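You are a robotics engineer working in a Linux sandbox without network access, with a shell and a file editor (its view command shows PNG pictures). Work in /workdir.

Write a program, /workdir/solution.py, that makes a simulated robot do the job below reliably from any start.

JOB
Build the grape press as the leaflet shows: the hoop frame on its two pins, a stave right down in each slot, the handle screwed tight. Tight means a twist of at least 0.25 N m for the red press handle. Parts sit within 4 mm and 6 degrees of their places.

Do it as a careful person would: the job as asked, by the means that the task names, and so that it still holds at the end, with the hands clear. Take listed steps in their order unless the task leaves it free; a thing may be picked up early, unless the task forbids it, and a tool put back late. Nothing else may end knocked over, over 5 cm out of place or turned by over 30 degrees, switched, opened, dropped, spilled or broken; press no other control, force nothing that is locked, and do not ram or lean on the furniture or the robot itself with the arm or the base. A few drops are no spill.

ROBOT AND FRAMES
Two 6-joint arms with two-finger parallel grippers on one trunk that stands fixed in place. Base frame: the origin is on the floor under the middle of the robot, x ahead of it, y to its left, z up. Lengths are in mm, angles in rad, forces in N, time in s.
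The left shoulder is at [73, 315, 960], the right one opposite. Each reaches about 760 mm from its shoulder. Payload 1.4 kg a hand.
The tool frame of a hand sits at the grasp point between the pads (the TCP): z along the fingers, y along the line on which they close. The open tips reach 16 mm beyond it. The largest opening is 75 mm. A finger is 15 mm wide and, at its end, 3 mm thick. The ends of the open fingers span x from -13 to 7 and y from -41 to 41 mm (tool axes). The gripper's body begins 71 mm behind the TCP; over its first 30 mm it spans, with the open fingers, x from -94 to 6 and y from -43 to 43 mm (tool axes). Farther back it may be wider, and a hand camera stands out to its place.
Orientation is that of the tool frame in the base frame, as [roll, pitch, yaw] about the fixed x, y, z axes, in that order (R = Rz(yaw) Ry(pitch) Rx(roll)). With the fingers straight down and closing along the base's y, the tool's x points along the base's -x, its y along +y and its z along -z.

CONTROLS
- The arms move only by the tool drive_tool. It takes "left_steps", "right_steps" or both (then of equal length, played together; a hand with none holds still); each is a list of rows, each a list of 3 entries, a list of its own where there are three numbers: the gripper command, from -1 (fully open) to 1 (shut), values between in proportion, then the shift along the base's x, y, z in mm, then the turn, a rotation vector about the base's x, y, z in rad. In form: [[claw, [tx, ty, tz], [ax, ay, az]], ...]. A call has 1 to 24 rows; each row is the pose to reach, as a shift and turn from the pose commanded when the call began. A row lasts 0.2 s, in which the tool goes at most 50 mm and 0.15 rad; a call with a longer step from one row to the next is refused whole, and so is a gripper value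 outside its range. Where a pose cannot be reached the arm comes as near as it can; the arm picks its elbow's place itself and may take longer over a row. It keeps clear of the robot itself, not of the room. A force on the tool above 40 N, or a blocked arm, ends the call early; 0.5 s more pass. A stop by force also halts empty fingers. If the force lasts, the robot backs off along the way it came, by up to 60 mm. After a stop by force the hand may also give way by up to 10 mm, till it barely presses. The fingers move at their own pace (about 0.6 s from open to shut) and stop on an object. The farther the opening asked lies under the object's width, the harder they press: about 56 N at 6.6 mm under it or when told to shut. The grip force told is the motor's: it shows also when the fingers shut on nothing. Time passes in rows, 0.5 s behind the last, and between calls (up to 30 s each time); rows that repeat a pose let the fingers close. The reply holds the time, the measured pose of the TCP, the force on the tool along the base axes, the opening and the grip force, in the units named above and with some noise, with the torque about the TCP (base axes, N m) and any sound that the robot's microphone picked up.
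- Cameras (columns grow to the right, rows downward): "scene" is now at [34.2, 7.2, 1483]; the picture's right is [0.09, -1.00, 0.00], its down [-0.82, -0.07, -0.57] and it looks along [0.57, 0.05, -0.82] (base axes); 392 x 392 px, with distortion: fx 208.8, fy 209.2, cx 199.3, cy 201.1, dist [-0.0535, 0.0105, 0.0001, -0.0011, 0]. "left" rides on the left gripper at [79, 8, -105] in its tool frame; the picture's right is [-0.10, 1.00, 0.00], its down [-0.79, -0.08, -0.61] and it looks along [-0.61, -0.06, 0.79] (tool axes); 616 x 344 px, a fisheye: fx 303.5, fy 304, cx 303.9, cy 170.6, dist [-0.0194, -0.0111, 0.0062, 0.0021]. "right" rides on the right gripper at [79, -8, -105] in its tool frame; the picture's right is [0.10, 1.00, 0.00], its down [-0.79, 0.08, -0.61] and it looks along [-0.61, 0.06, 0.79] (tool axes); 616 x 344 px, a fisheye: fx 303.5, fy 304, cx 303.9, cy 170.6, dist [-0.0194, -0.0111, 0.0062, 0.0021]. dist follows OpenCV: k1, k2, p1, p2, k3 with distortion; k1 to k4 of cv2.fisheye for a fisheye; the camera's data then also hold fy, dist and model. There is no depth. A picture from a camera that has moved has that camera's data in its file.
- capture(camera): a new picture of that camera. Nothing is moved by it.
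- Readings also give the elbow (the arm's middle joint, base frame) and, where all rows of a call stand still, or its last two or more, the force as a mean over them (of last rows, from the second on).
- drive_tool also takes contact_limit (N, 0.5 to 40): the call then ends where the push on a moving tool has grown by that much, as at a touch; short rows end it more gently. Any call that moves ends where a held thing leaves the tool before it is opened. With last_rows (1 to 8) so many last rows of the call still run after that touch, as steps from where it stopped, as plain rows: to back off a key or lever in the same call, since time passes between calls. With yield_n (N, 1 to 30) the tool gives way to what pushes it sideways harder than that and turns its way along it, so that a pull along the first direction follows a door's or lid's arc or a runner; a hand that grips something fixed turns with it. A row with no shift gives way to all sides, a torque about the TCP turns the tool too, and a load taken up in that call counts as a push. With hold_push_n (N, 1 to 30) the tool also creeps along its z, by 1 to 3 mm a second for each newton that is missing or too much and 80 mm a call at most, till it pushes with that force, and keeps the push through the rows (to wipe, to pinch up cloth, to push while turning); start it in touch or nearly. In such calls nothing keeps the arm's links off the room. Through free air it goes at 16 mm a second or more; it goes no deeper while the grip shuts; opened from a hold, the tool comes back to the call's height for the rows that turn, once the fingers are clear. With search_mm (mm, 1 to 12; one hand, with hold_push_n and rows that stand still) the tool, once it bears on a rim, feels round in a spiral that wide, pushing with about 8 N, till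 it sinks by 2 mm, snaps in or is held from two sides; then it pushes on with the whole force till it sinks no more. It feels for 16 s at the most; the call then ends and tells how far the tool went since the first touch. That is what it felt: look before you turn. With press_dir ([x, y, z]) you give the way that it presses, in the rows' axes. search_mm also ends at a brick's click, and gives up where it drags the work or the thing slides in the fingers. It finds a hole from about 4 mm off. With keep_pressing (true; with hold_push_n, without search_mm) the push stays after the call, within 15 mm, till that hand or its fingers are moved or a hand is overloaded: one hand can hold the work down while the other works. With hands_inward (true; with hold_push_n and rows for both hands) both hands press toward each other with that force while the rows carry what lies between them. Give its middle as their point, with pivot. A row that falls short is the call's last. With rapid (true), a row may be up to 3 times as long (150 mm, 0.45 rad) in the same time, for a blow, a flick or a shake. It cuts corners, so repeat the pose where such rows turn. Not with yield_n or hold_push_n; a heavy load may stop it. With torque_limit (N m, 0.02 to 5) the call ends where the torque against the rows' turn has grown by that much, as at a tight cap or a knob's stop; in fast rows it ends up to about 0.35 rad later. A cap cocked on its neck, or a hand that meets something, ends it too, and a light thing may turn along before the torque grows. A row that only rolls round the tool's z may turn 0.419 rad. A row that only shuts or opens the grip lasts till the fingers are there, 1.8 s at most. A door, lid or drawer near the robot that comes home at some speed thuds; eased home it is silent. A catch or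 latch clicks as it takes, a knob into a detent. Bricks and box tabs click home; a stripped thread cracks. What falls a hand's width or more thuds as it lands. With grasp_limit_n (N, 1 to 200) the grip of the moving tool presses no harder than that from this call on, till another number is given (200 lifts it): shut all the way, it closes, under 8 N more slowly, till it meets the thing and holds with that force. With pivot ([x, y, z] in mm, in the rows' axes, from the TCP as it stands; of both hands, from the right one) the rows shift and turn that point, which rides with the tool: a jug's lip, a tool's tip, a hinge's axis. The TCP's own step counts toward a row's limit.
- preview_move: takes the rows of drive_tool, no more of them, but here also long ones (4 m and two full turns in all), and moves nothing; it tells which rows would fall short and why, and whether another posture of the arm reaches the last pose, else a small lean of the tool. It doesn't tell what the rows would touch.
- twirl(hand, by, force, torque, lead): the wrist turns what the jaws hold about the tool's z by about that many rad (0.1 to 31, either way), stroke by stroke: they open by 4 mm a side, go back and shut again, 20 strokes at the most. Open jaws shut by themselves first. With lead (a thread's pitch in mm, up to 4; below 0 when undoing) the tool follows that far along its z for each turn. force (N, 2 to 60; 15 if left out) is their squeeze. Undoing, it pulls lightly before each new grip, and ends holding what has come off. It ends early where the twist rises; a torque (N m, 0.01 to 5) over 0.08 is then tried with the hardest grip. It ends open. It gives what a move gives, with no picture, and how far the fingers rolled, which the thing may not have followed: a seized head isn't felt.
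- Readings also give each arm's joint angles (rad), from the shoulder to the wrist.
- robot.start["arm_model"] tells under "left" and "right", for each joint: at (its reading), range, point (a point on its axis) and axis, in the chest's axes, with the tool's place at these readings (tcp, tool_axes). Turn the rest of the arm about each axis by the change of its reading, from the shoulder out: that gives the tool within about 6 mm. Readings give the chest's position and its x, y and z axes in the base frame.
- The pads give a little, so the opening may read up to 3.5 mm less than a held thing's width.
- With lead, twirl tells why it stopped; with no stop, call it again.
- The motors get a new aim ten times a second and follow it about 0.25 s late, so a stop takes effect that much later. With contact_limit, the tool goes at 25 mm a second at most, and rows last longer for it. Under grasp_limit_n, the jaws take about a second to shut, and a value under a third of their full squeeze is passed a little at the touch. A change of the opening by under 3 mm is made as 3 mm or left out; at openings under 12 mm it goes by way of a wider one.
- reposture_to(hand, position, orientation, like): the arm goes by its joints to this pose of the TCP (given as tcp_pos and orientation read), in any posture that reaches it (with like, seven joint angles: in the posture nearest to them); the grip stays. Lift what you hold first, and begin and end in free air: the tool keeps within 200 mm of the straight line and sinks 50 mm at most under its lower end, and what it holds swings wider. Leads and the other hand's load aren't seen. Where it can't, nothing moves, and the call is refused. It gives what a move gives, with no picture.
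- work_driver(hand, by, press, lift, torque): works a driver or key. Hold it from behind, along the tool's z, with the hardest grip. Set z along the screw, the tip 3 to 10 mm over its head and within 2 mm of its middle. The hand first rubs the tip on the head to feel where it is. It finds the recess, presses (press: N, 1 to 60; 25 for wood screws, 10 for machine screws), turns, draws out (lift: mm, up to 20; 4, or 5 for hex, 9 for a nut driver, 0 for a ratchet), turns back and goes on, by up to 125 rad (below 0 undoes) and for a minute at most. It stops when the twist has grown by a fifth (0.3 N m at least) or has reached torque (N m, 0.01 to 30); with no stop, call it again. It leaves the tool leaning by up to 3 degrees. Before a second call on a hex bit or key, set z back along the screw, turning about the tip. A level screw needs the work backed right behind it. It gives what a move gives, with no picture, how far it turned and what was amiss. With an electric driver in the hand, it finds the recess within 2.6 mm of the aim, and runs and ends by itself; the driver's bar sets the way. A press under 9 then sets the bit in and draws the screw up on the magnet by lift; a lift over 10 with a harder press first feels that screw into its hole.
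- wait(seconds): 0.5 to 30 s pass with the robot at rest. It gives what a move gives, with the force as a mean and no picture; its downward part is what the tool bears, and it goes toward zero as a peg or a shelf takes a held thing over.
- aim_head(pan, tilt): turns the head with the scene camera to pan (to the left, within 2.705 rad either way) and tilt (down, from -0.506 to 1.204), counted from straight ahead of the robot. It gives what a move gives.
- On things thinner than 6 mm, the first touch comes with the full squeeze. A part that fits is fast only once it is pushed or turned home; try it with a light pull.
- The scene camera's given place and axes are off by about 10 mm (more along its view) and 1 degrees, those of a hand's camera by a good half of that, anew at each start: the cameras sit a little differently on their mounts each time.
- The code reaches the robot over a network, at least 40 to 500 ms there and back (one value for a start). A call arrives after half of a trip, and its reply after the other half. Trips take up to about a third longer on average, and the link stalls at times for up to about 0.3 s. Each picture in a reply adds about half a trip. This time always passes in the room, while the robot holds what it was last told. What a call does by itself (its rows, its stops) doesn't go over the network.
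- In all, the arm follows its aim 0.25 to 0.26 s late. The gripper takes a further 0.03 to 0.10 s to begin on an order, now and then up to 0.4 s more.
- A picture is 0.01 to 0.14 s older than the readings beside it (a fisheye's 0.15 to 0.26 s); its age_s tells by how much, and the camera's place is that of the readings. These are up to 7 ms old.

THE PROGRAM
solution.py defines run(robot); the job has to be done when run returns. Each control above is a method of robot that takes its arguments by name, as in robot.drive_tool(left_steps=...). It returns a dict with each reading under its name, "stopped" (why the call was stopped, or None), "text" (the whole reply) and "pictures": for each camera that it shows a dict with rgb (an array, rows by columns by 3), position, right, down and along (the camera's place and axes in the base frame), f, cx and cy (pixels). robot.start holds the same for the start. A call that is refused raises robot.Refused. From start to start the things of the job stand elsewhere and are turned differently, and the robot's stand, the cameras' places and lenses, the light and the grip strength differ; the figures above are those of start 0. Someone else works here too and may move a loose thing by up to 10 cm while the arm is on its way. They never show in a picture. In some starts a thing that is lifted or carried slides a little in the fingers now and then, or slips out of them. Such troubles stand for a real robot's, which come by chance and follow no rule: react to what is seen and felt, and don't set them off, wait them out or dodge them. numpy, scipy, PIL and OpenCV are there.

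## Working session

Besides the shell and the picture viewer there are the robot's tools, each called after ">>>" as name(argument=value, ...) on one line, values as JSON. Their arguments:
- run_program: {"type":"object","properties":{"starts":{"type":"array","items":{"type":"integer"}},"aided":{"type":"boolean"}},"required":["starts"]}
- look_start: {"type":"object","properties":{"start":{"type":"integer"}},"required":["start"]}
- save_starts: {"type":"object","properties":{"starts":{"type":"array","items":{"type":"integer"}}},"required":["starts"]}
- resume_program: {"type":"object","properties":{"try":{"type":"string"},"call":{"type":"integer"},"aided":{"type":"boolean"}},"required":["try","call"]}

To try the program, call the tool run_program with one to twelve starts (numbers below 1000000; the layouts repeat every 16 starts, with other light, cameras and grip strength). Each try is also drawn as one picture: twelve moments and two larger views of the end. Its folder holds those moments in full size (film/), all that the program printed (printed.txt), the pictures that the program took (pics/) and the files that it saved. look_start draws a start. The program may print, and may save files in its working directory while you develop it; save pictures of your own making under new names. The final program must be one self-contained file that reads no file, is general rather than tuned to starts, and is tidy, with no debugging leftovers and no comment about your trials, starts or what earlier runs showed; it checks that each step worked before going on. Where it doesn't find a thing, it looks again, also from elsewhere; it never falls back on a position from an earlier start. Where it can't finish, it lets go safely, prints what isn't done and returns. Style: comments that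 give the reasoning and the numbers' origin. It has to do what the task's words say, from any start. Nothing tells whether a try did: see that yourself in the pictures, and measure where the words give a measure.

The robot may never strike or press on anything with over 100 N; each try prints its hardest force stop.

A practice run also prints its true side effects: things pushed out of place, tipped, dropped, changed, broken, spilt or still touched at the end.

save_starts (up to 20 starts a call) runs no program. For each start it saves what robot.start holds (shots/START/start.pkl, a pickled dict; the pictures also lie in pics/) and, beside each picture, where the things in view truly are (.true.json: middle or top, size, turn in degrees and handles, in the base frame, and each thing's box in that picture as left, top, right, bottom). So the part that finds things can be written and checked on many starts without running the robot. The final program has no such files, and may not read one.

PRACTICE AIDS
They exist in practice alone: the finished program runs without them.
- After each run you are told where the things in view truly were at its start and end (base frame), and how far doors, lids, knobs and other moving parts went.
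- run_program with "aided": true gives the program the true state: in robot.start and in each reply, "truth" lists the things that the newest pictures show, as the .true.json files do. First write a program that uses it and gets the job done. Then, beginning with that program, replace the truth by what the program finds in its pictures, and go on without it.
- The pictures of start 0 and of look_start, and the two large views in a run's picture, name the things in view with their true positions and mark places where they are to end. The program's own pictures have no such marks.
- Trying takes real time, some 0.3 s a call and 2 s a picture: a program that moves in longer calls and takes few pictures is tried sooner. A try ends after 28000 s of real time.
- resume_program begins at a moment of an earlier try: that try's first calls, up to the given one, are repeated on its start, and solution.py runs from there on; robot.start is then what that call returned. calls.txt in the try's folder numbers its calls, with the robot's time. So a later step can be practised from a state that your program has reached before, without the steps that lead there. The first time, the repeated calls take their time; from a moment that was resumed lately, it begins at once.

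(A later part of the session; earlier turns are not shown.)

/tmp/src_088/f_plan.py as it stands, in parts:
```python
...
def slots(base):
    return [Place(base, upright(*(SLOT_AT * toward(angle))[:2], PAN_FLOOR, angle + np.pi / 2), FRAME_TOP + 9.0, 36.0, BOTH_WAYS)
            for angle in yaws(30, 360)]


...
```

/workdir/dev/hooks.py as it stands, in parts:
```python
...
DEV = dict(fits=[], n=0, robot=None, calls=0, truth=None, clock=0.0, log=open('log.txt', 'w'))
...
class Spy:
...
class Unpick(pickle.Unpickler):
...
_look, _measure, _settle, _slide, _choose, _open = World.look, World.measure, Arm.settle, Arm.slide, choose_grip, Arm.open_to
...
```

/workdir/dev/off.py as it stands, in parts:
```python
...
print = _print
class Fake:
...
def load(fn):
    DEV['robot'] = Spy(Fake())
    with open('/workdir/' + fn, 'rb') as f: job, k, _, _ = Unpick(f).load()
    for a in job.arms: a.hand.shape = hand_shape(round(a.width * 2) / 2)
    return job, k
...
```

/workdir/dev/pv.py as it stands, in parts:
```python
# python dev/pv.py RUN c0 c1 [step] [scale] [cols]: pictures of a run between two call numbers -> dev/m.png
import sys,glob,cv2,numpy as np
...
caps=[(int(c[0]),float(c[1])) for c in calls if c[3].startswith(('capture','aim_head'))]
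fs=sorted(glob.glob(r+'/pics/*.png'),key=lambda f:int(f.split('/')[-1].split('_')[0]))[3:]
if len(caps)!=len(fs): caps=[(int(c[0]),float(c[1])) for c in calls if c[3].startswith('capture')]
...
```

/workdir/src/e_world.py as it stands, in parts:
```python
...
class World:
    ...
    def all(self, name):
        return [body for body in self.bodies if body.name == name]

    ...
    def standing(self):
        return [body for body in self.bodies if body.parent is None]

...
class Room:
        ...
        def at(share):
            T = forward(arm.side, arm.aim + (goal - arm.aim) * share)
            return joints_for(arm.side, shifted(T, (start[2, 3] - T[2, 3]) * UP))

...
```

>>> run_program(starts=[334,347])

```text
start 334: the program ran to its end; ended at 728 s after 356 calls; force stops 0; side effects: none; picture: runs/095_start334/film.png
truly, at the start (base frame, mm): grape press base middle [432.0, 37.0, 830.0], turned -93.0 degrees; steel strainer middle [542.0, -160.0, 751.0], turned -82.0 degrees; round pressing board middle [545.0, -349.0, 755.0], turned -174.0 degrees; pressing block middle [409.0, -160.0, 749.0], turned -84.0 degrees; pressing block middle [321.0, -154.0, 749.0], turned -82.0 degrees; pressing block middle [402.0, -280.0, 749.0], turned -168.0 degrees; brass thrust collar middle [361.0, -407.0, 751.0], turned -58.0 degrees; slotted hoop frame middle [501.0, 317.0, 782.0], turned -92.0 degrees; oak stave middle [263.0, 455.0, 802.0], turned -77.0 degrees; oak stave middle [272.0, 414.0, 802.0], turned -77.0 degrees; oak stave middle [281.0, 374.0, 802.0], turned -77.0 degrees; oak stave middle [291.0, 333.0, 802.0], turned -77.0 degrees; oak stave middle [300.0, 292.0, 802.0], turned -77.0 degrees; oak stave middle [309.0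, 251.0, 802.0], turned -77.0 degrees; oak stave middle [314.0, 467.0, 802.0], turned -77.0 degrees; oak stave middle [323.0, 426.0, 802.0], turned -77.0 degrees
truly, at the end (base frame, mm): grape press base middle [432.0, 37.0, 830.0], turned -93.0 degrees; steel strainer middle [444.0, 37.0, 785.0], turned -52.0 degrees; round pressing board middle [442.0, 36.0, 811.0], turned -125.0 degrees; pressing block middle [443.0, 38.0, 835.0], turned -91.0 degrees; pressing block middle [443.0, 38.0, 853.0], turned -3.0 degrees; pressing block middle [444.0, 35.0, 871.0], turned -96.0 degrees; brass thrust collar middle [361.0, -407.0, 751.0], turned -58.0 degrees; slotted hoop frame middle [443.0, 37.0, 816.0], turned -93.0 degrees; oak stave middle [317.0, -44.0, 797.0], turned 176.0 degrees; oak stave middle [473.0, -24.0, 832.0], turned -153.0 degrees; oak stave middle [281.0, 374.0, 802.0], turned -77.0 degrees; oak stave middle [291.0, 333.0, 802.0], turned -77.0 degrees; oak stave middle [300.0, 292.0, 802.0], turned -77.0 degrees; oak stave middle [309.0, 251.0, 802.0], turned -77.0 degrees; oak stave middle [439.0, -30.0, 832.0], turned 177.0 degrees; oak stave middle [323.0, 426.0, 802.0], turned -77.0 degrees
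block 1: TEST block
set_down block [280.  75. 740.] True 0.3s
frame: TEST frame
set_down frame [415. 555. 740.] True 0.6s
stave 1: TEST stave
set_down stave [325. -45. 740.] True 0.3s

start 347: the program ran to its end; ended at 810 s after 394 calls; force stops 0; side effects: none; picture: runs/095_start347/film.png
truly, at the start (base frame, mm): grape press base middle [586.0, -104.0, 830.0], turned -98.0 degrees; steel strainer middle [670.0, -305.0, 751.0], turned -90.0 degrees; round pressing board middle [757.0, -455.0, 755.0], turned 54.0 degrees; pressing block middle [554.0, -309.0, 749.0], turned -83.0 degrees; pressing block middle [498.0, -295.0, 749.0], turned -90.0 degrees; pressing block middle [420.0, -299.0, 749.0], turned 100.0 degrees; brass thrust collar middle [622.0, -464.0, 751.0], turned -73.0 degrees; slotted hoop frame middle [655.0, 157.0, 782.0], turned -95.0 degrees; oak stave middle [461.0, 312.0, 802.0], turned -93.0 degrees; oak stave middle [458.0, 270.0, 802.0], turned -93.0 degrees; oak stave middle [456.0, 228.0, 802.0], turned -93.0 degrees; oak stave middle [454.0, 186.0, 802.0], turned -93.0 degrees; oak stave middle [452.0, 144.0, 802.0], turned -93.0 degrees; oak stave middle [450.0, 102.0, 802.0], turned -93.0 degrees; oak stave middle [512.0, 309.0, 802.0], turned -93.0 degrees; oak stave middle [510.0, 267.0, 802.0], turned -93.0 degrees
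truly, at the end (base frame, mm): grape press base middle [491.0, -70.0, 830.0], turned -103.0 degrees; steel strainer middle [500.0, -72.0, 785.0], turned -59.0 degrees; round pressing board middle [500.0, -73.0, 811.0], turned 98.0 degrees; pressing block middle [503.0, -72.0, 871.0], turned 76.0 degrees; pressing block middle [502.0, -72.0, 835.0], turned -103.0 degrees; pressing block middle [502.0, -71.0, 853.0], turned 169.0 degrees; brass thrust collar middle [622.0, -464.0, 751.0], turned -73.0 degrees; slotted hoop frame middle [501.0, -72.0, 816.0], turned -103.0 degrees; oak stave middle [521.0, -137.0, 832.0], turned -163.0 degrees; oak stave middle [458.0, 270.0, 802.0], turned -93.0 degrees; oak stave middle [456.0, 228.0, 802.0], turned -93.0 degrees; oak stave middle [477.0, -208.0, 797.0], turned 168.0 degrees; oak stave middle [452.0, 144.0, 802.0], turned -93.0 degrees; oak stave middle [450.0, 102.0, 802.0], turned -93.0 degrees; oak stave middle [508.0, 225.0, 802.0], turned -93.0 degrees; oak stave middle [486.0, -139.0, 832.0], turned 167.0 degrees
block 1: TEST block
set_down block [ 490. -255.  740.] True 0.3s
frame: TEST frame
set_down frame [580. 435. 740.] True 0.7s
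stave 1: TEST stave
set_down stave [ 475. -210.  740.] True 0.3s
```

```bash
cd /workdir; grep -h "orient frame\|locate frame\|locate.*stave" runs/095_start347/log.txt runs/095_start334/log.txt | cut -c1-130; ls runs/095_start334/*.pkl | tail -1; cat > /tmp/t95.py <<'E'
import sys; sys.path.insert(0,'/workdir/dev')
import off; from off import *
for s in (334,347):
    DEV['robot']=Spy(Fake())
    job=Unpick(open(f'/workdir/runs/095_start{s}/ck11.pkl','rb')).load()[0]
    print([(b.kind,b.at.round().tolist(),b in job.world.sure) for b in job.world.standing() if b.name=='stave'],len(job.world.all('stave')))
    for b in job.world.standing():
        if b.name=='stave':
            g=off._choose(job.world,job.arms,b,slots(job.base)[11]); print(g and (g.arm.side,g.hold))
E
python /tmp/t95.py 2>&1 | tail
```

```text
  11.3 c6   locate frame True [0. 0.] -> [651.6 159. ] yaw 1
 404.3 c204   orient frame True -5 -> 85 0.52 vs 0.15 0.7s
  13.1 c6   locate frame True [0. 0.] -> [521.7 318.7] yaw 5
 371.9 c185   orient frame True 6 -> 88 0.56 vs 0.03 0.7s
runs/095_start334/ck11.pkl
[('stave', [325.0, -44.0, 740.0], True)] 12
('left', Hold(heading=0.0, x=0.0, y=0.0, tips=98.0, width=10.0, opening=20.0, cost=0.0))
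[('stave', [477.0, -208.0, 740.0], True)] 12
('right', Hold(heading=1.5707963267948966, x=0.0, y=0.0, tips=98.0, width=26.0, opening=35.0, cost=0.0))
```

```bash
cd /workdir; cat src/*.py > solution.py; python -c "
import runpy; g=runpy.run_path('solution.py'); print(g['run'])"; grep -c "DEV\|TEST\|pickle" solution.py; cp solution.py /tmp/solution_096.py; cp -r src /tmp/src_096
```

```text
<function run at 0x7fe99a025a80>
0
```

>>> run_program(starts=[348,349,350,351,352,353,354,355,356,357,358,359])

```text
start 348: the program ran to its end; ended at 1595 s after 729 calls; force stops 0; side effects: none; picture: runs/096_start348/film.png
truly, at the start (base frame, mm): grape press base middle [476.0, -50.0, 830.0], turned -90.0 degrees; steel strainer middle [555.0, -268.0, 751.0], turned -88.0 degrees; round pressing board middle [640.0, -463.0, 755.0], turned -24.0 degrees; pressing block middle [659.0, -28.0, 749.0], turned -63.0 degrees; pressing block middle [394.0, -265.0, 749.0], turned -115.0 degrees; pressing block middle [308.0, -72.0, 749.0], turned 93.0 degrees; brass thrust collar middle [678.0, -342.0, 751.0], turned -121.0 degrees; slotted hoop frame middle [554.0, 218.0, 782.0], turned -93.0 degrees; oak stave middle [354.0, 343.0, 802.0], turned -95.0 degrees; oak stave middle [350.0, 302.0, 802.0], turned -95.0 degrees; oak stave middle [347.0, 260.0, 802.0], turned -95.0 degrees; oak stave middle [343.0, 218.0, 802.0], turned -95.0 degrees; oak stave middle [340.0, 176.0, 802.0], turned -95.0 degrees; oak stave middle [336.0, 134.0, 802.0], turned -95.0 degrees; oak stave middle [405.0, 339.0, 802.0], turned -95.0 degrees; oak stave middle [402.0, 297.0, 802.0], turned -95.0 degrees
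truly, at the end (base frame, mm): grape press base middle [405.0, -37.0, 830.0], turned -93.0 degrees; steel strainer middle [414.0, -38.0, 785.0], turned -49.0 degrees; round pressing board middle [414.0, -39.0, 811.0], turned 29.0 degrees; pressing block middle [417.0, -37.0, 871.0], turned -93.0 degrees; pressing block middle [417.0, -37.0, 835.0], turned -93.0 degrees; pressing block middle [415.0, -38.0, 853.0], turned -2.0 degrees; brass thrust collar middle [414.0, -38.0, 891.0], turned -80.0 degrees; slotted hoop frame middle [416.0, -38.0, 816.0], turned -94.0 degrees; oak stave middle [411.0, -106.0, 832.0], turned 177.0 degrees; oak stave middle [472.0, -75.0, 832.0], turned -124.0 degrees; oak stave middle [477.0, -7.0, 832.0], turned -63.0 degrees; oak stave middle [420.0, 30.0, 832.0], turned 176.0 degrees; oak stave middle [359.0, 0.0, 832.0], turned -124.0 degrees; oak stave middle [355.0, -68.0, 832.0], turned -64.0 degrees; oak stave middle [446.0, -98.0, 832.0], turned -154.0 degrees; oak stave middle [483.0, -42.0, 832.0], turned -94.0 degrees
The press is built.

start 349: the program ran to its end; ended at 1635 s after 708 calls; force stops 0; side effects: none; picture: runs/096_start349/film.png
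truly, at the start (base frame, mm): grape press base middle [530.0, 59.0, 830.0], turned -93.0 degrees; steel strainer middle [606.0, -188.0, 751.0], turned 96.0 degrees; round pressing board middle [595.0, -357.0, 755.0], turned -180.0 degrees; pressing block middle [483.0, -143.0, 749.0], turned -92.0 degrees; pressing block middle [396.0, -157.0, 749.0], turned -73.0 degrees; pressing block middle [313.0, -83.0, 749.0], turned -95.0 degrees; brass thrust collar middle [355.0, -254.0, 751.0], turned 13.0 degrees; slotted hoop frame middle [565.0, 329.0, 782.0], turned -91.0 degrees; oak stave middle [321.0, 440.0, 802.0], turned -87.0 degrees; oak stave middle [324.0, 398.0, 802.0], turned -87.0 degrees; oak stave middle [326.0, 356.0, 802.0], turned -87.0 degrees; oak stave middle [328.0, 314.0, 802.0], turned -87.0 degrees; oak stave middle [331.0, 272.0, 802.0], turned -87.0 degrees; oak stave middle [333.0, 230.0, 802.0], turned -87.0 degrees; oak stave middle [373.0, 443.0, 802.0], turned -87.0 degrees; oak stave middle [375.0, 401.0, 802.0], turned -87.0 degrees
truly, at the end (base frame, mm): grape press base middle [445.0, 46.0, 830.0], turned -89.0 degrees; steel strainer middle [455.0, 46.0, 785.0], turned 128.0 degrees; round pressing board middle [455.0, 45.0, 811.0], turned -135.0 degrees; pressing block middle [456.0, 46.0, 835.0], turned -90.0 degrees; pressing block middle [455.0, 47.0, 871.0], turned -90.0 degrees; pressing block middle [455.0, 47.0, 853.0], turned 3.0 degrees; brass thrust collar middle [455.0, 46.0, 891.0], turned 24.0 degrees; slotted hoop frame middle [456.0, 46.0, 816.0], turned 91.0 degrees; oak stave middle [457.0, -22.0, 832.0], turned -179.0 degrees; oak stave middle [515.0, 13.0, 832.0], turned -119.0 degrees; oak stave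 middle [515.0, 81.0, 832.0], turned 120.0 degrees; oak stave middle [456.0, 114.0, 832.0], turned -179.0 degrees; oak stave middle [397.0, 79.0, 832.0], turned -119.0 degrees; oak stave middle [398.0, 12.0, 832.0], turned -59.0 degrees; oak stave middle [491.0, -12.0, 832.0], turned -149.0 degrees; oak stave middle [524.0, 47.0, 832.0], turned -89.0 degrees
collar: stopped in row 4 (right hand): the held thing left the tool; the commanded pose is now the measured one
The press is built.

start 350: the program ran to its end; ended at 1530 s after 692 calls; force stops 0; side effects: none; picture: runs/096_start350/film.png
truly, at the start (base frame, mm): grape press base middle [432.0, 37.0, 830.0], turned -93.0 degrees; steel strainer middle [542.0, -160.0, 751.0], turned -82.0 degrees; round pressing board middle [545.0, -349.0, 755.0], turned -174.0 degrees; pressing block middle [409.0, -160.0, 749.0], turned -84.0 degrees; pressing block middle [321.0, -154.0, 749.0], turned -82.0 degrees; pressing block middle [402.0, -280.0, 749.0], turned -168.0 degrees; brass thrust collar middle [361.0, -407.0, 751.0], turned -58.0 degrees; slotted hoop frame middle [501.0, 317.0, 782.0], turned -92.0 degrees; oak stave middle [263.0, 455.0, 802.0], turned -77.0 degrees; oak stave middle [272.0, 414.0, 802.0], turned -77.0 degrees; oak stave middle [281.0, 374.0, 802.0], turned -77.0 degrees; oak stave middle [291.0, 333.0, 802.0], turned -77.0 degrees; oak stave middle [300.0, 292.0, 802.0], turned -77.0 degrees; oak stave middle [309.0, 251.0, 802.0], turned -77.0 degrees; oak stave middle [314.0, 467.0, 802.0], turned -77.0 degrees; oak stave middle [323.0, 426.0, 802.0], turned -77.0 degrees
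truly, at the end (base frame, mm): grape press base middle [432.0, 37.0, 830.0], turned -94.0 degrees; steel strainer middle [441.0, 36.0, 785.0], turned -57.0 degrees; round pressing board middle [441.0, 36.0, 811.0], turned -124.0 degrees; pressing block middle [443.0, 36.0, 835.0], turned -95.0 degrees; pressing block middle [444.0, 36.0, 853.0], turned -6.0 degrees; pressing block middle [444.0, 35.0, 871.0], turned -94.0 degrees; brass thrust collar middle [444.0, 36.0, 891.0], turned -2.0 degrees; slotted hoop frame middle [442.0, 37.0, 816.0], turned 86.0 degrees; oak stave middle [438.0, -30.0, 832.0], turned 176.0 degrees; oak stave middle [499.0, -1.0, 832.0], turned -124.0 degrees; oak stave middle [503.0, 68.0, 832.0], turned 117.0 degrees; oak stave middle [447.0, 105.0, 832.0], turned -4.0 degrees; oak stave middle [386.0, 74.0, 832.0], turned -124.0 degrees; oak stave middle [382.0, 7.0, 832.0], turned -64.0 degrees; oak stave middle [472.0, -24.0, 832.0], turned -154.0 degrees; oak stave middle [510.0, 33.0, 832.0], turned -94.0 degrees
The press is built.

start 351: the program ran to its end; ended at 1457 s after 739 calls; force stops 0; side effects: none; picture: runs/096_start351/film.png
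truly, at the start (base frame, mm): grape press base middle [520.0, 97.0, 830.0], turned -96.0 degrees; steel strainer middle [633.0, -109.0, 751.0], turned -96.0 degrees; round pressing board middle [665.0, -349.0, 755.0], turned 72.0 degrees; pressing block middle [552.0, -234.0, 749.0], turned -172.0 degrees; pressing block middle [496.0, -93.0, 749.0], turned -127.0 degrees; pressing block middle [389.0, -116.0, 749.0], turned -73.0 degrees; brass thrust collar middle [386.0, -243.0, 751.0], turned 110.0 degrees; slotted hoop frame middle [605.0, 374.0, 782.0], turned -96.0 degrees; oak stave middle [385.0, 529.0, 802.0], turned -88.0 degrees; oak stave middle [387.0, 487.0, 802.0], turned -88.0 degrees; oak stave middle [388.0, 445.0, 802.0], turned -88.0 degrees; oak stave middle [389.0, 403.0, 802.0], turned -88.0 degrees; oak stave middle [390.0, 361.0, 802.0], turned -88.0 degrees; oak stave middle [391.0, 319.0, 802.0], turned -88.0 degrees; oak stave middle [437.0, 530.0, 802.0], turned -88.0 degrees; oak stave middle [439.0, 488.0, 802.0], turned -88.0 degrees
truly, at the end (base frame, mm): grape press base middle [424.0, 75.0, 830.0], turned -94.0 degrees; steel strainer middle [433.0, 74.0, 785.0], turned -73.0 degrees; round pressing board middle [435.0, 74.0, 811.0], turned 119.0 degrees; pressing block middle [436.0, 74.0, 871.0], turned -92.0 degrees; pressing block middle [433.0, 73.0, 835.0], turned -94.0 degrees; pressing block middle [434.0, 75.0, 853.0], turned -4.0 degrees; brass thrust collar middle [436.0, 73.0, 891.0], turned 145.0 degrees; slotted hoop frame middle [434.0, 74.0, 816.0], turned -94.0 degrees; oak stave middle [429.0, 7.0, 832.0], turned 176.0 degrees; oak stave middle [490.0, 37.0, 832.0], turned -124.0 degrees; oak stave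 middle [495.0, 104.0, 832.0], turned 116.0 degrees; oak stave middle [439.0, 143.0, 832.0], turned 176.0 degrees; oak stave middle [378.0, 113.0, 832.0], turned -124.0 degrees; oak stave middle [373.0, 45.0, 832.0], turned -64.0 degrees; oak stave middle [463.0, 13.0, 832.0], turned -154.0 degrees; oak stave middle [502.0, 70.0, 832.0], turned -94.0 degrees
block 2: stopped in row 6 (left hand): the held thing left the tool; the commanded pose is now the measured one
The press is built.

start 352: the program ran to its end; ended at 1622 s after 787 calls; force stops 0; side effects: none; picture: runs/096_start352/film.png
truly, at the start (base frame, mm): grape press base middle [635.0, 61.0, 830.0], turned -88.0 degrees; steel strainer middle [707.0, -171.0, 751.0], turned -100.0 degrees; round pressing board middle [751.0, -352.0, 755.0], turned 110.0 degrees; pressing block middle [510.0, -376.0, 749.0], turned 18.0 degrees; pressing block middle [412.0, 48.0, 749.0], turned -118.0 degrees; pressing block middle [496.0, -135.0, 749.0], turned 86.0 degrees; brass thrust collar middle [557.0, -173.0, 751.0], turned 102.0 degrees; slotted hoop frame middle [629.0, 327.0, 782.0], turned -104.0 degrees; oak stave middle [435.0, 449.0, 802.0], turned -93.0 degrees; oak stave middle [432.0, 407.0, 802.0], turned -93.0 degrees; oak stave middle [430.0, 365.0, 802.0], turned -93.0 degrees; oak stave middle [428.0, 323.0, 802.0], turned -93.0 degrees; oak stave middle [425.0, 281.0, 802.0], turned -93.0 degrees; oak stave middle [423.0, 239.0, 802.0], turned -93.0 degrees; oak stave middle [487.0, 446.0, 802.0], turned -93.0 degrees; oak stave middle [484.0, 404.0, 802.0], turned -93.0 degrees
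truly, at the end (base frame, mm): grape press base middle [498.0, 46.0, 830.0], turned -85.0 degrees; steel strainer middle [507.0, 47.0, 785.0], turned -89.0 degrees; round pressing board middle [509.0, 48.0, 811.0], turned 160.0 degrees; pressing block middle [508.0, 47.0, 853.0], turned 5.0 degrees; pressing block middle [510.0, 47.0, 871.0], turned -86.0 degrees; pressing block middle [509.0, 47.0, 835.0], turned 94.0 degrees; brass thrust collar middle [508.0, 48.0, 891.0], turned 113.0 degrees; slotted hoop frame middle [508.0, 48.0, 816.0], turned -85.0 degrees; oak stave middle [514.0, -20.0, 832.0], turned -175.0 degrees; oak stave middle [570.0, 19.0, 832.0], turned -115.0 degrees; oak stave middle [564.0, 86.0, 832.0], turned 125.0 degrees; oak stave middle [503.0, 115.0, 832.0], turned -175.0 degrees; oak stave middle [447.0, 77.0, 832.0], turned -115.0 degrees; oak stave middle [452.0, 9.0, 832.0], turned -55.0 degrees; oak stave middle [547.0, -8.0, 832.0], turned -145.0 degrees; oak stave middle [576.0, 54.0, 832.0], turned -85.0 degrees
collar: the fingers missed the collar
The press is built.

start 353: the program ran to its end; ended at 1841 s after 835 calls; force stops 0; side effects: none; picture: runs/096_start353/film.png
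truly, at the start (base frame, mm): grape press base middle [658.0, 88.0, 830.0], turned -86.0 degrees; steel strainer middle [754.0, -110.0, 751.0], turned -83.0 degrees; round pressing board middle [732.0, -276.0, 755.0], turned -52.0 degrees; pressing block middle [621.0, -101.0, 749.0], turned -72.0 degrees; pressing block middle [521.0, -101.0, 749.0], turned -100.0 degrees; pressing block middle [456.0, -93.0, 749.0], turned 81.0 degrees; brass thrust collar middle [569.0, -322.0, 751.0], turned -170.0 degrees; slotted hoop frame middle [694.0, 389.0, 782.0], turned -69.0 degrees; oak stave middle [468.0, 490.0, 802.0], turned -86.0 degrees; oak stave middle [471.0, 448.0, 802.0], turned -86.0 degrees; oak stave middle [474.0, 406.0, 802.0], turned -86.0 degrees; oak stave middle [477.0, 364.0, 802.0], turned -86.0 degrees; oak stave middle [480.0, 322.0, 802.0], turned -86.0 degrees; oak stave middle [483.0, 280.0, 802.0], turned -86.0 degrees; oak stave middle [519.0, 493.0, 802.0], turned -86.0 degrees; oak stave middle [523.0, 452.0, 802.0], turned -86.0 degrees
truly, at the end (base frame, mm): grape press base middle [528.0, 101.0, 830.0], turned -89.0 degrees; steel strainer middle [538.0, 101.0, 785.0], turned -71.0 degrees; round pressing board middle [537.0, 101.0, 811.0], turned -1.0 degrees; pressing block middle [538.0, 102.0, 871.0], turned 91.0 degrees; pressing block middle [538.0, 101.0, 835.0], turned 88.0 degrees; pressing block middle [538.0, 102.0, 853.0], turned -179.0 degrees; brass thrust collar middle [538.0, 101.0, 891.0], turned -119.0 degrees; slotted hoop frame middle [538.0, 101.0, 816.0], turned -89.0 degrees; oak stave middle [540.0, 33.0, 832.0], turned -179.0 degrees; oak stave middle [598.0, 69.0, 832.0], turned -118.0 degrees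; oak stave middle [596.0, 137.0, 832.0], turned -58.0 degrees; oak stave middle [571.0, 161.0, 832.0], turned 151.0 degrees; oak stave middle [479.0, 134.0, 832.0], turned -119.0 degrees; oak stave middle [480.0, 66.0, 832.0], turned -58.0 degrees; oak stave middle [574.0, 44.0, 832.0], turned -149.0 degrees; oak stave middle [606.0, 103.0, 832.0], turned -89.0 degrees
The press is built.

start 354: the program ran to its end; ended at 1643 s after 705 calls; force stops 0; side effects: none; picture: runs/096_start354/film.png
truly, at the start (base frame, mm): grape press base middle [494.0, 52.0, 830.0], turned -96.0 degrees; steel strainer middle [563.0, -190.0, 751.0], turned -117.0 degrees; round pressing board middle [544.0, -385.0, 755.0], turned 178.0 degrees; pressing block middle [306.0, 70.0, 749.0], turned -83.0 degrees; pressing block middle [443.0, -150.0, 749.0], turned -101.0 degrees; pressing block middle [308.0, -155.0, 749.0], turned -89.0 degrees; brass thrust collar middle [406.0, -384.0, 751.0], turned -57.0 degrees; slotted hoop frame middle [544.0, 310.0, 782.0], turned -98.0 degrees; oak stave middle [340.0, 461.0, 802.0], turned -92.0 degrees; oak stave middle [338.0, 419.0, 802.0], turned -92.0 degrees; oak stave middle [337.0, 377.0, 802.0], turned -92.0 degrees; oak stave middle [335.0, 335.0, 802.0], turned -92.0 degrees; oak stave middle [334.0, 293.0, 802.0], turned -92.0 degrees; oak stave middle [332.0, 251.0, 802.0], turned -92.0 degrees; oak stave middle [392.0, 459.0, 802.0], turned -92.0 degrees; oak stave middle [390.0, 417.0, 802.0], turned -92.0 degrees
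truly, at the end (base frame, mm): grape press base middle [430.0, 40.0, 830.0], turned -95.0 degrees; steel strainer middle [440.0, 39.0, 785.0], turned -90.0 degrees; round pressing board middle [440.0, 39.0, 811.0], turned -134.0 degrees; pressing block middle [440.0, 38.0, 871.0], turned -94.0 degrees; pressing block middle [441.0, 39.0, 835.0], turned -95.0 degrees; pressing block middle [440.0, 40.0, 853.0], turned -5.0 degrees; brass thrust collar middle [441.0, 41.0, 891.0], turned -6.0 degrees; slotted hoop frame middle [441.0, 40.0, 816.0], turned -95.0 degrees; oak stave middle [436.0, -28.0, 832.0], turned 176.0 degrees; oak stave middle [497.0, 1.0, 832.0], turned -125.0 degrees; oak stave middle [503.0, 69.0, 832.0], turned 115.0 degrees; oak stave middle [447.0, 108.0, 832.0], turned 175.0 degrees; oak stave middle [385.0, 78.0, 832.0], turned -125.0 degrees; oak stave middle [380.0, 11.0, 832.0], turned -65.0 degrees; oak stave middle [470.0, -21.0, 832.0], turned -155.0 degrees; oak stave middle [509.0, 34.0, 832.0], turned -95.0 degrees
handle tight: the handle did not stand up to the push
The press is built.

start 355: the program ran to its end; ended at 1658 s after 881 calls; force stops 0; side effects: none; picture: runs/096_start355/film.png
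truly, at the start (base frame, mm): grape press base middle [573.0, 50.0, 830.0], turned -92.0 degrees; steel strainer middle [632.0, -168.0, 751.0], turned -90.0 degrees; round pressing board middle [674.0, -317.0, 755.0], turned -89.0 degrees; pressing block middle [736.0, -188.0, 749.0], turned -96.0 degrees; pressing block middle [544.0, -409.0, 749.0], turned -111.0 degrees; pressing block middle [455.0, -247.0, 749.0], turned -3.0 degrees; brass thrust collar middle [522.0, -111.0, 751.0], turned -147.0 degrees; slotted hoop frame middle [664.0, 348.0, 782.0], turned -75.0 degrees; oak stave middle [413.0, 473.0, 802.0], turned -85.0 degrees; oak stave middle [417.0, 431.0, 802.0], turned -85.0 degrees; oak stave middle [420.0, 390.0, 802.0], turned -85.0 degrees; oak stave middle [424.0, 348.0, 802.0], turned -85.0 degrees; oak stave middle [427.0, 306.0, 802.0], turned -85.0 degrees; oak stave middle [431.0, 264.0, 802.0], turned -85.0 degrees; oak stave middle [465.0, 478.0, 802.0], turned -85.0 degrees; oak stave middle [469.0, 436.0, 802.0], turned -85.0 degrees
truly, at the end (base frame, mm): grape press base middle [493.0, 102.0, 830.0], turned -91.0 degrees; round pressing board middle [504.0, 101.0, 811.0], turned -47.0 degrees; pressing block middle [504.0, 102.0, 871.0], turned 87.0 degrees; pressing block middle [503.0, 103.0, 853.0], turned 179.0 degrees; pressing block middle [504.0, 103.0, 835.0], turned -91.0 degrees; brass thrust collar middle [504.0, 103.0, 891.0], turned -128.0 degrees; slotted hoop frame middle [504.0, 102.0, 816.0], turned 89.0 degrees; oak stave middle [503.0, 35.0, 832.0], turned 179.0 degrees; oak stave middle [562.0, 67.0, 832.0], turned -121.0 degrees; oak stave middle [564.0, 135.0, 832.0], turned -61.0 degrees; oak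 stave middle [506.0, 170.0, 832.0], turned 179.0 degrees; oak stave middle [446.0, 138.0, 832.0], turned -121.0 degrees; oak stave middle [445.0, 70.0, 832.0], turned -61.0 degrees; oak stave middle [537.0, 43.0, 832.0], turned -151.0 degrees; oak stave middle [572.0, 101.0, 832.0], turned -91.0 degrees; oak stave middle [540.0, 160.0, 832.0], turned 149.0 degrees
collar: the fingers came down on the collar
The press is built.

start 356: the program ran to its end; ended at 1391 s after 650 calls; force stops 0; side effects: none; picture: runs/096_start356/film.png
truly, at the start (base frame, mm): grape press base middle [486.0, 107.0, 830.0], turned -86.0 degrees; steel strainer middle [620.0, -127.0, 751.0], turned -91.0 degrees; round pressing board middle [624.0, -309.0, 755.0], turned -78.0 degrees; pressing block middle [452.0, -318.0, 749.0], turned -40.0 degrees; pressing block middle [426.0, -90.0, 749.0], turned -104.0 degrees; pressing block middle [343.0, -77.0, 749.0], turned -91.0 degrees; brass thrust collar middle [427.0, -196.0, 751.0], turned 65.0 degrees; slotted hoop frame middle [503.0, 393.0, 782.0], turned -92.0 degrees; oak stave middle [321.0, 510.0, 802.0], turned -90.0 degrees; oak stave middle [321.0, 468.0, 802.0], turned -90.0 degrees; oak stave middle [321.0, 426.0, 802.0], turned -90.0 degrees; oak stave middle [321.0, 384.0, 802.0], turned -90.0 degrees; oak stave middle [321.0, 342.0, 802.0], turned -90.0 degrees; oak stave middle [321.0, 300.0, 802.0], turned -90.0 degrees; oak stave middle [373.0, 510.0, 802.0], turned -90.0 degrees; oak stave middle [373.0, 468.0, 802.0], turned -90.0 degrees
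truly, at the end (base frame, mm): grape press base middle [407.0, 87.0, 830.0], turned -84.0 degrees; steel strainer middle [417.0, 88.0, 785.0], turned -56.0 degrees; round pressing board middle [416.0, 88.0, 811.0], turned -30.0 degrees; pressing block middle [419.0, 88.0, 871.0], turned 95.0 degrees; pressing block middle [419.0, 89.0, 835.0], turned -83.0 degrees; pressing block middle [418.0, 89.0, 853.0], turned 6.0 degrees; brass thrust collar middle [417.0, 89.0, 891.0], turned 93.0 degrees; slotted hoop frame middle [418.0, 89.0, 816.0], turned -84.0 degrees; oak stave middle [425.0, 22.0, 832.0], turned -174.0 degrees; oak stave middle [480.0, 62.0, 832.0], turned -114.0 degrees; oak stave middle [473.0, 129.0, 832.0], turned 126.0 degrees; oak stave middle [411.0, 157.0, 832.0], turned -174.0 degrees; oak stave middle [356.0, 117.0, 832.0], turned -114.0 degrees; oak stave middle [363.0, 49.0, 832.0], turned -54.0 degrees; oak stave middle [457.0, 35.0, 832.0], turned -144.0 degrees; oak stave middle [485.0, 97.0, 832.0], turned -84.0 degrees
The press is built.

start 357: the program ran to its end; ended at 1614 s after 826 calls; force stops 0; side effects: none; picture: runs/096_start357/film.png
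truly, at the start (base frame, mm): grape press base middle [570.0, 1.0, 830.0], turned -180.0 degrees; steel strainer middle [619.0, -247.0, 751.0], turned 168.0 degrees; round pressing board middle [706.0, -440.0, 755.0], turned 52.0 degrees; pressing block middle [517.0, -194.0, 749.0], turned -92.0 degrees; pressing block middle [452.0, -208.0, 749.0], turned -85.0 degrees; pressing block middle [367.0, -199.0, 749.0], turned -76.0 degrees; brass thrust collar middle [408.0, -81.0, 751.0], turned 113.0 degrees; slotted hoop frame middle [604.0, 275.0, 782.0], turned -79.0 degrees; oak stave middle [417.0, 380.0, 802.0], turned -91.0 degrees; oak stave middle [417.0, 338.0, 802.0], turned -91.0 degrees; oak stave middle [417.0, 296.0, 802.0], turned -91.0 degrees; oak stave middle [416.0, 254.0, 802.0], turned -91.0 degrees; oak stave middle [416.0, 212.0, 802.0], turned -91.0 degrees; oak stave middle [415.0, 170.0, 802.0], turned -91.0 degrees; oak stave middle [469.0, 380.0, 802.0], turned -91.0 degrees; oak stave middle [469.0, 338.0, 802.0], turned -91.0 degrees
truly, at the end (base frame, mm): grape press base middle [447.0, -26.0, 830.0], turned 179.0 degrees; steel strainer middle [446.0, -38.0, 785.0], turned -158.0 degrees; round pressing board middle [446.0, -36.0, 811.0], turned 100.0 degrees; pressing block middle [449.0, -37.0, 871.0], turned 177.0 degrees; pressing block middle [445.0, -36.0, 835.0], turned -179.0 degrees; pressing block middle [448.0, -38.0, 853.0], turned -91.0 degrees; brass thrust collar middle [449.0, -37.0, 891.0], turned 99.0 degrees; slotted hoop frame middle [447.0, -37.0, 816.0], turned -1.0 degrees; oak stave middle [379.0, -36.0, 832.0], turned -91.0 degrees; oak stave middle [412.0, -95.0, 832.0], turned 149.0 degrees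; oak stave middle [479.0, -96.0, 832.0], turned -151.0 degrees; oak stave middle [514.0, -38.0, 832.0], turned -91.0 degrees; oak stave middle [482.0, 22.0, 832.0], turned -31.0 degrees; oak stave middle [414.0, 22.0, 832.0], turned -151.0 degrees; oak stave middle [387.0, -70.0, 832.0], turned 119.0 degrees; oak stave middle [445.0, -105.0, 832.0], turned 178.0 degrees
strainer: stopped in row 6 (right hand): the held thing left the tool; the commanded pose is now the measured one
collar: stopped in row 6 (right hand): the held thing left the tool; the commanded pose is now the measured one
The press is built.

start 358: the program ran to its end; ended at 1450 s after 733 calls; force stops 0; side effects: none; picture: runs/096_start358/film.png
truly, at the start (base frame, mm): grape press base middle [479.0, 3.0, 830.0], turned -87.0 degrees; steel strainer middle [622.0, -216.0, 751.0], turned -93.0 degrees; round pressing board middle [600.0, -350.0, 755.0], turned -90.0 degrees; pressing block middle [745.0, -374.0, 749.0], turned 125.0 degrees; pressing block middle [382.0, -182.0, 749.0], turned -94.0 degrees; pressing block middle [448.0, -310.0, 749.0], turned -82.0 degrees; brass thrust collar middle [515.0, -209.0, 751.0], turned 67.0 degrees; slotted hoop frame middle [566.0, 287.0, 782.0], turned -96.0 degrees; oak stave middle [371.0, 402.0, 802.0], turned -90.0 degrees; oak stave middle [371.0, 360.0, 802.0], turned -90.0 degrees; oak stave middle [371.0, 318.0, 802.0], turned -90.0 degrees; oak stave middle [371.0, 276.0, 802.0], turned -90.0 degrees; oak stave middle [371.0, 234.0, 802.0], turned -90.0 degrees; oak stave middle [371.0, 192.0, 802.0], turned -90.0 degrees; oak stave middle [423.0, 402.0, 802.0], turned -90.0 degrees; oak stave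 middle [423.0, 360.0, 802.0], turned -90.0 degrees
truly, at the end (base frame, mm): grape press base middle [444.0, 11.0, 830.0], turned -90.0 degrees; steel strainer middle [454.0, 11.0, 785.0], turned -55.0 degrees; round pressing board middle [454.0, 11.0, 811.0], turned -36.0 degrees; pressing block middle [457.0, 12.0, 871.0], turned -88.0 degrees; pressing block middle [455.0, 10.0, 835.0], turned -90.0 degrees; pressing block middle [454.0, 12.0, 853.0], turned 0.0 degrees; brass thrust collar middle [456.0, 12.0, 891.0], turned 100.0 degrees; slotted hoop frame middle [455.0, 12.0, 816.0], turned -90.0 degrees; oak stave middle [455.0, -56.0, 832.0], turned 180.0 degrees; oak stave middle [514.0, -22.0, 832.0], turned -120.0 degrees; oak stave middle [514.0, 45.0, 832.0], turned 120.0 degrees; oak stave middle [456.0, 79.0, 832.0], turned 180.0 degrees; oak stave middle [396.0, 46.0, 832.0], turned -120.0 degrees; oak stave middle [396.0, -22.0, 832.0], turned -61.0 degrees; oak stave middle [489.0, -47.0, 832.0], turned -150.0 degrees; oak stave middle [523.0, 11.0, 832.0], turned -90.0 degrees
handle: stopped in row 5 (right hand): the held thing left the tool; the commanded pose is now the measured one
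The press is built.

start 359: the program ran to its end; ended at 1255 s after 638 calls; force stops 0; side effects: none; picture: runs/096_start359/film.png
truly, at the start (base frame, mm): grape press base middle [408.0, 57.0, 830.0], turned -88.0 degrees; steel strainer middle [536.0, -158.0, 751.0], turned 174.0 degrees; round pressing board middle [484.0, -389.0, 755.0], turned 129.0 degrees; pressing block middle [418.0, -136.0, 749.0], turned -83.0 degrees; pressing block middle [342.0, -186.0, 749.0], turned -107.0 degrees; pressing block middle [258.0, -170.0, 749.0], turned 64.0 degrees; brass thrust collar middle [456.0, -264.0, 751.0], turned -69.0 degrees; slotted hoop frame middle [490.0, 339.0, 782.0], turned -97.0 degrees; oak stave middle [263.0, 443.0, 802.0], turned -81.0 degrees; oak stave middle [269.0, 402.0, 802.0], turned -81.0 degrees; oak stave middle [276.0, 360.0, 802.0], turned -81.0 degrees; oak stave middle [282.0, 319.0, 802.0], turned -81.0 degrees; oak stave middle [288.0, 277.0, 802.0], turned -81.0 degrees; oak stave middle [295.0, 236.0, 802.0], turned -81.0 degrees; oak stave middle [315.0, 451.0, 802.0], turned -81.0 degrees; oak stave middle [321.0, 410.0, 802.0], turned -81.0 degrees
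truly, at the end (base frame, mm): grape press base middle [408.0, 57.0, 830.0], turned -89.0 degrees; steel strainer middle [418.0, 57.0, 785.0], turned -158.0 degrees; round pressing board middle [418.0, 57.0, 811.0], turned -175.0 degrees; pressing block middle [420.0, 57.0, 835.0], turned -88.0 degrees; pressing block middle [420.0, 58.0, 853.0], turned -179.0 degrees; pressing block middle [420.0, 56.0, 871.0], turned 94.0 degrees; brass thrust collar middle [421.0, 58.0, 891.0], turned -30.0 degrees; slotted hoop frame middle [419.0, 58.0, 816.0], turned -89.0 degrees; oak stave middle [420.0, -10.0, 832.0], turned -179.0 degrees; oak stave middle [478.0, 26.0, 832.0], turned -119.0 degrees; oak stave middle [477.0, 94.0, 832.0], turned -59.0 degrees; oak stave middle [417.0, 126.0, 832.0], turned -179.0 degrees; oak stave middle [359.0, 91.0, 832.0], turned -119.0 degrees; oak stave middle [361.0, 23.0, 832.0], turned -58.0 degrees; oak stave middle [454.0, 0.0, 832.0], turned -148.0 degrees; oak stave middle [487.0, 60.0, 832.0], turned -88.0 degrees
The press is built.
```

```bash
cd /workdir; cmp solution.py /tmp/solution_096.py && echo same; python - <<'E'
import glob,cv2,numpy as np
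ims=[];sc=[]
for r in sorted(glob.glob('runs/096_*')):
    fs=sorted([f for f in glob.glob(r+'/pics/*.png') if 'scene' not in f],key=lambda f:int(f.split('/')[-1].split('_')[0]))
    def gold(f):
        h=cv2.cvtColor(cv2.imread(f),cv2.COLOR_BGR2HSV).astype(int); return ((h[...,0]>10)&(h[...,0]<28)&(h[...,1]>170)).sum()
    f=fs[-1] if gold(fs[-1])>0.45*max(map(gold,fs[-4:])) else max(fs[-4:],key=gold)
    im=cv2.imread(f)[::-1,::-1]; im=(255*(im/255.)**.7).astype(np.uint8)
    im=cv2.resize(im[84:344,60:480],None,fx=.95,fy=.95,interpolation=cv2.INTER_AREA)
    cv2.putText(im,r[-3:]+(' last' if f==fs[-1] else ' %d'%(fs.index(f)-len(fs))),(5,20),0,.6,(0,120,255),2); ims.append(im)
    e=cv2.imread(sorted(glob.glob(r+'/film/11*'))[0])[100:290,185:451].copy(); cv2.putText(e,r[-3:],(3,14),0,.5,(0,0,255),2); sc.append(e)
a=np.vstack([np.hstack(ims[i:i+4]) for i in range(0,12,4)]); b=np.vstack([np.hstack(sc[:6]),np.hstack(sc[6:])])
cv2.imwrite('dev/m.png',np.vstack([a,cv2.resize(b,(a.shape[1],b.shape[0]))]))
E
```

```text
same
```

View /workdir/dev/m.png

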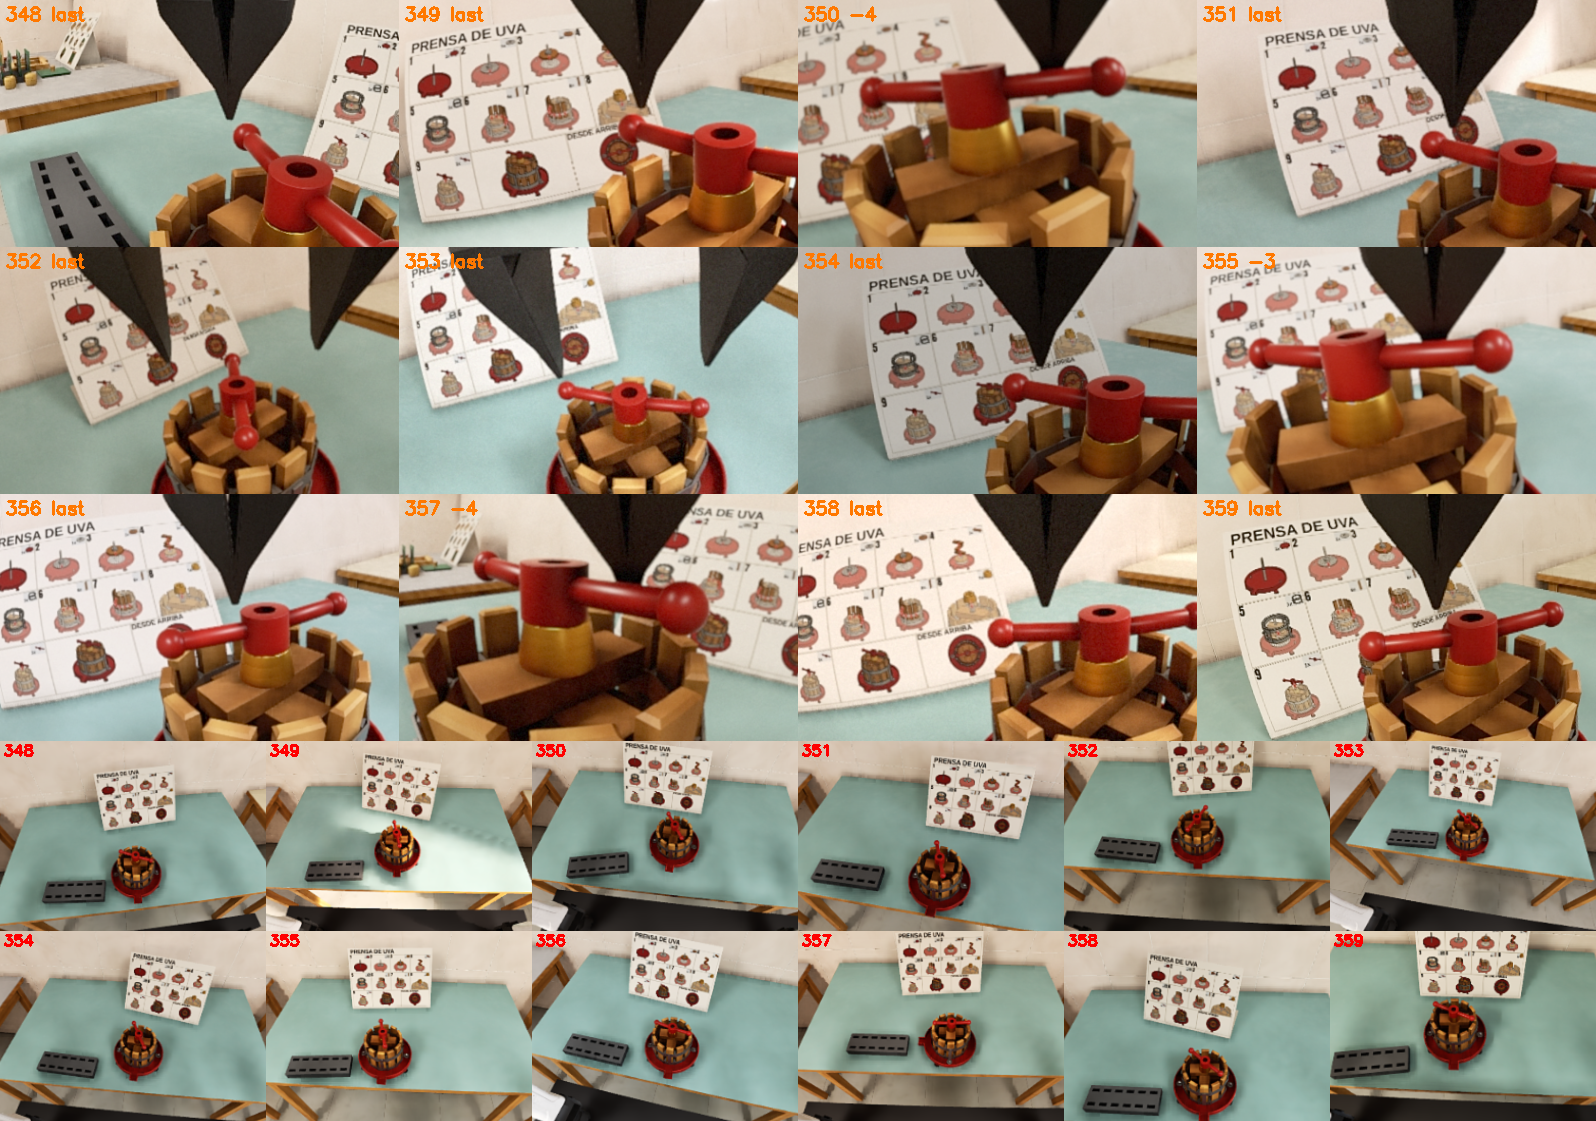

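```bash
cd /workdir; grep -n "^import\|^from" solution.py; grep -niE "#.*(trial|earlier run|start [0-9]|layout|debug|todo|fixme)" solution.py; grep -nE "\bopen\(|imread|imwrite|np\.load|pickle|truth" solution.py; head -22 solution.py | cut -c1-170
```

```text
11:import contextlib
12:import functools
13:import itertools
14:from collections import Counter, namedtuple
16:import cv2
17:import numpy as np
18:from scipy.linalg import block_diag
19:from scipy.spatial import ConvexHull
20:from scipy.spatial.transform import Rotation
"""Builds the grape press in the leaflet's order: strainer, round board, three blocks crosswise, hoop frame,
twelve staves, collar, handle.

The arms are soft and their readings are degrees off, so the cameras lead. Every picture is matched against
the known shapes of the parts, and one Kalman filter keeps both the parts' places and each arm's errors.
The same softness gives forces: a joint that is commanded beyond where it can go pushes in proportion.

Lengths are in mm, angles in rad, forces in N. The world frame is the robot's base frame. A part's own frame
has its origin in the middle of its underside, z up. Sizes were measured in close pictures of the parts.
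"""
import contextlib
import functools
import itertools
from collections import Counter, namedtuple

import cv2
import numpy as np
from scipy.linalg import block_diag
from scipy.spatial import ConvexHull
from scipy.spatial.transform import Rotation

# ----------------------------------------------------------------------------------------------
```

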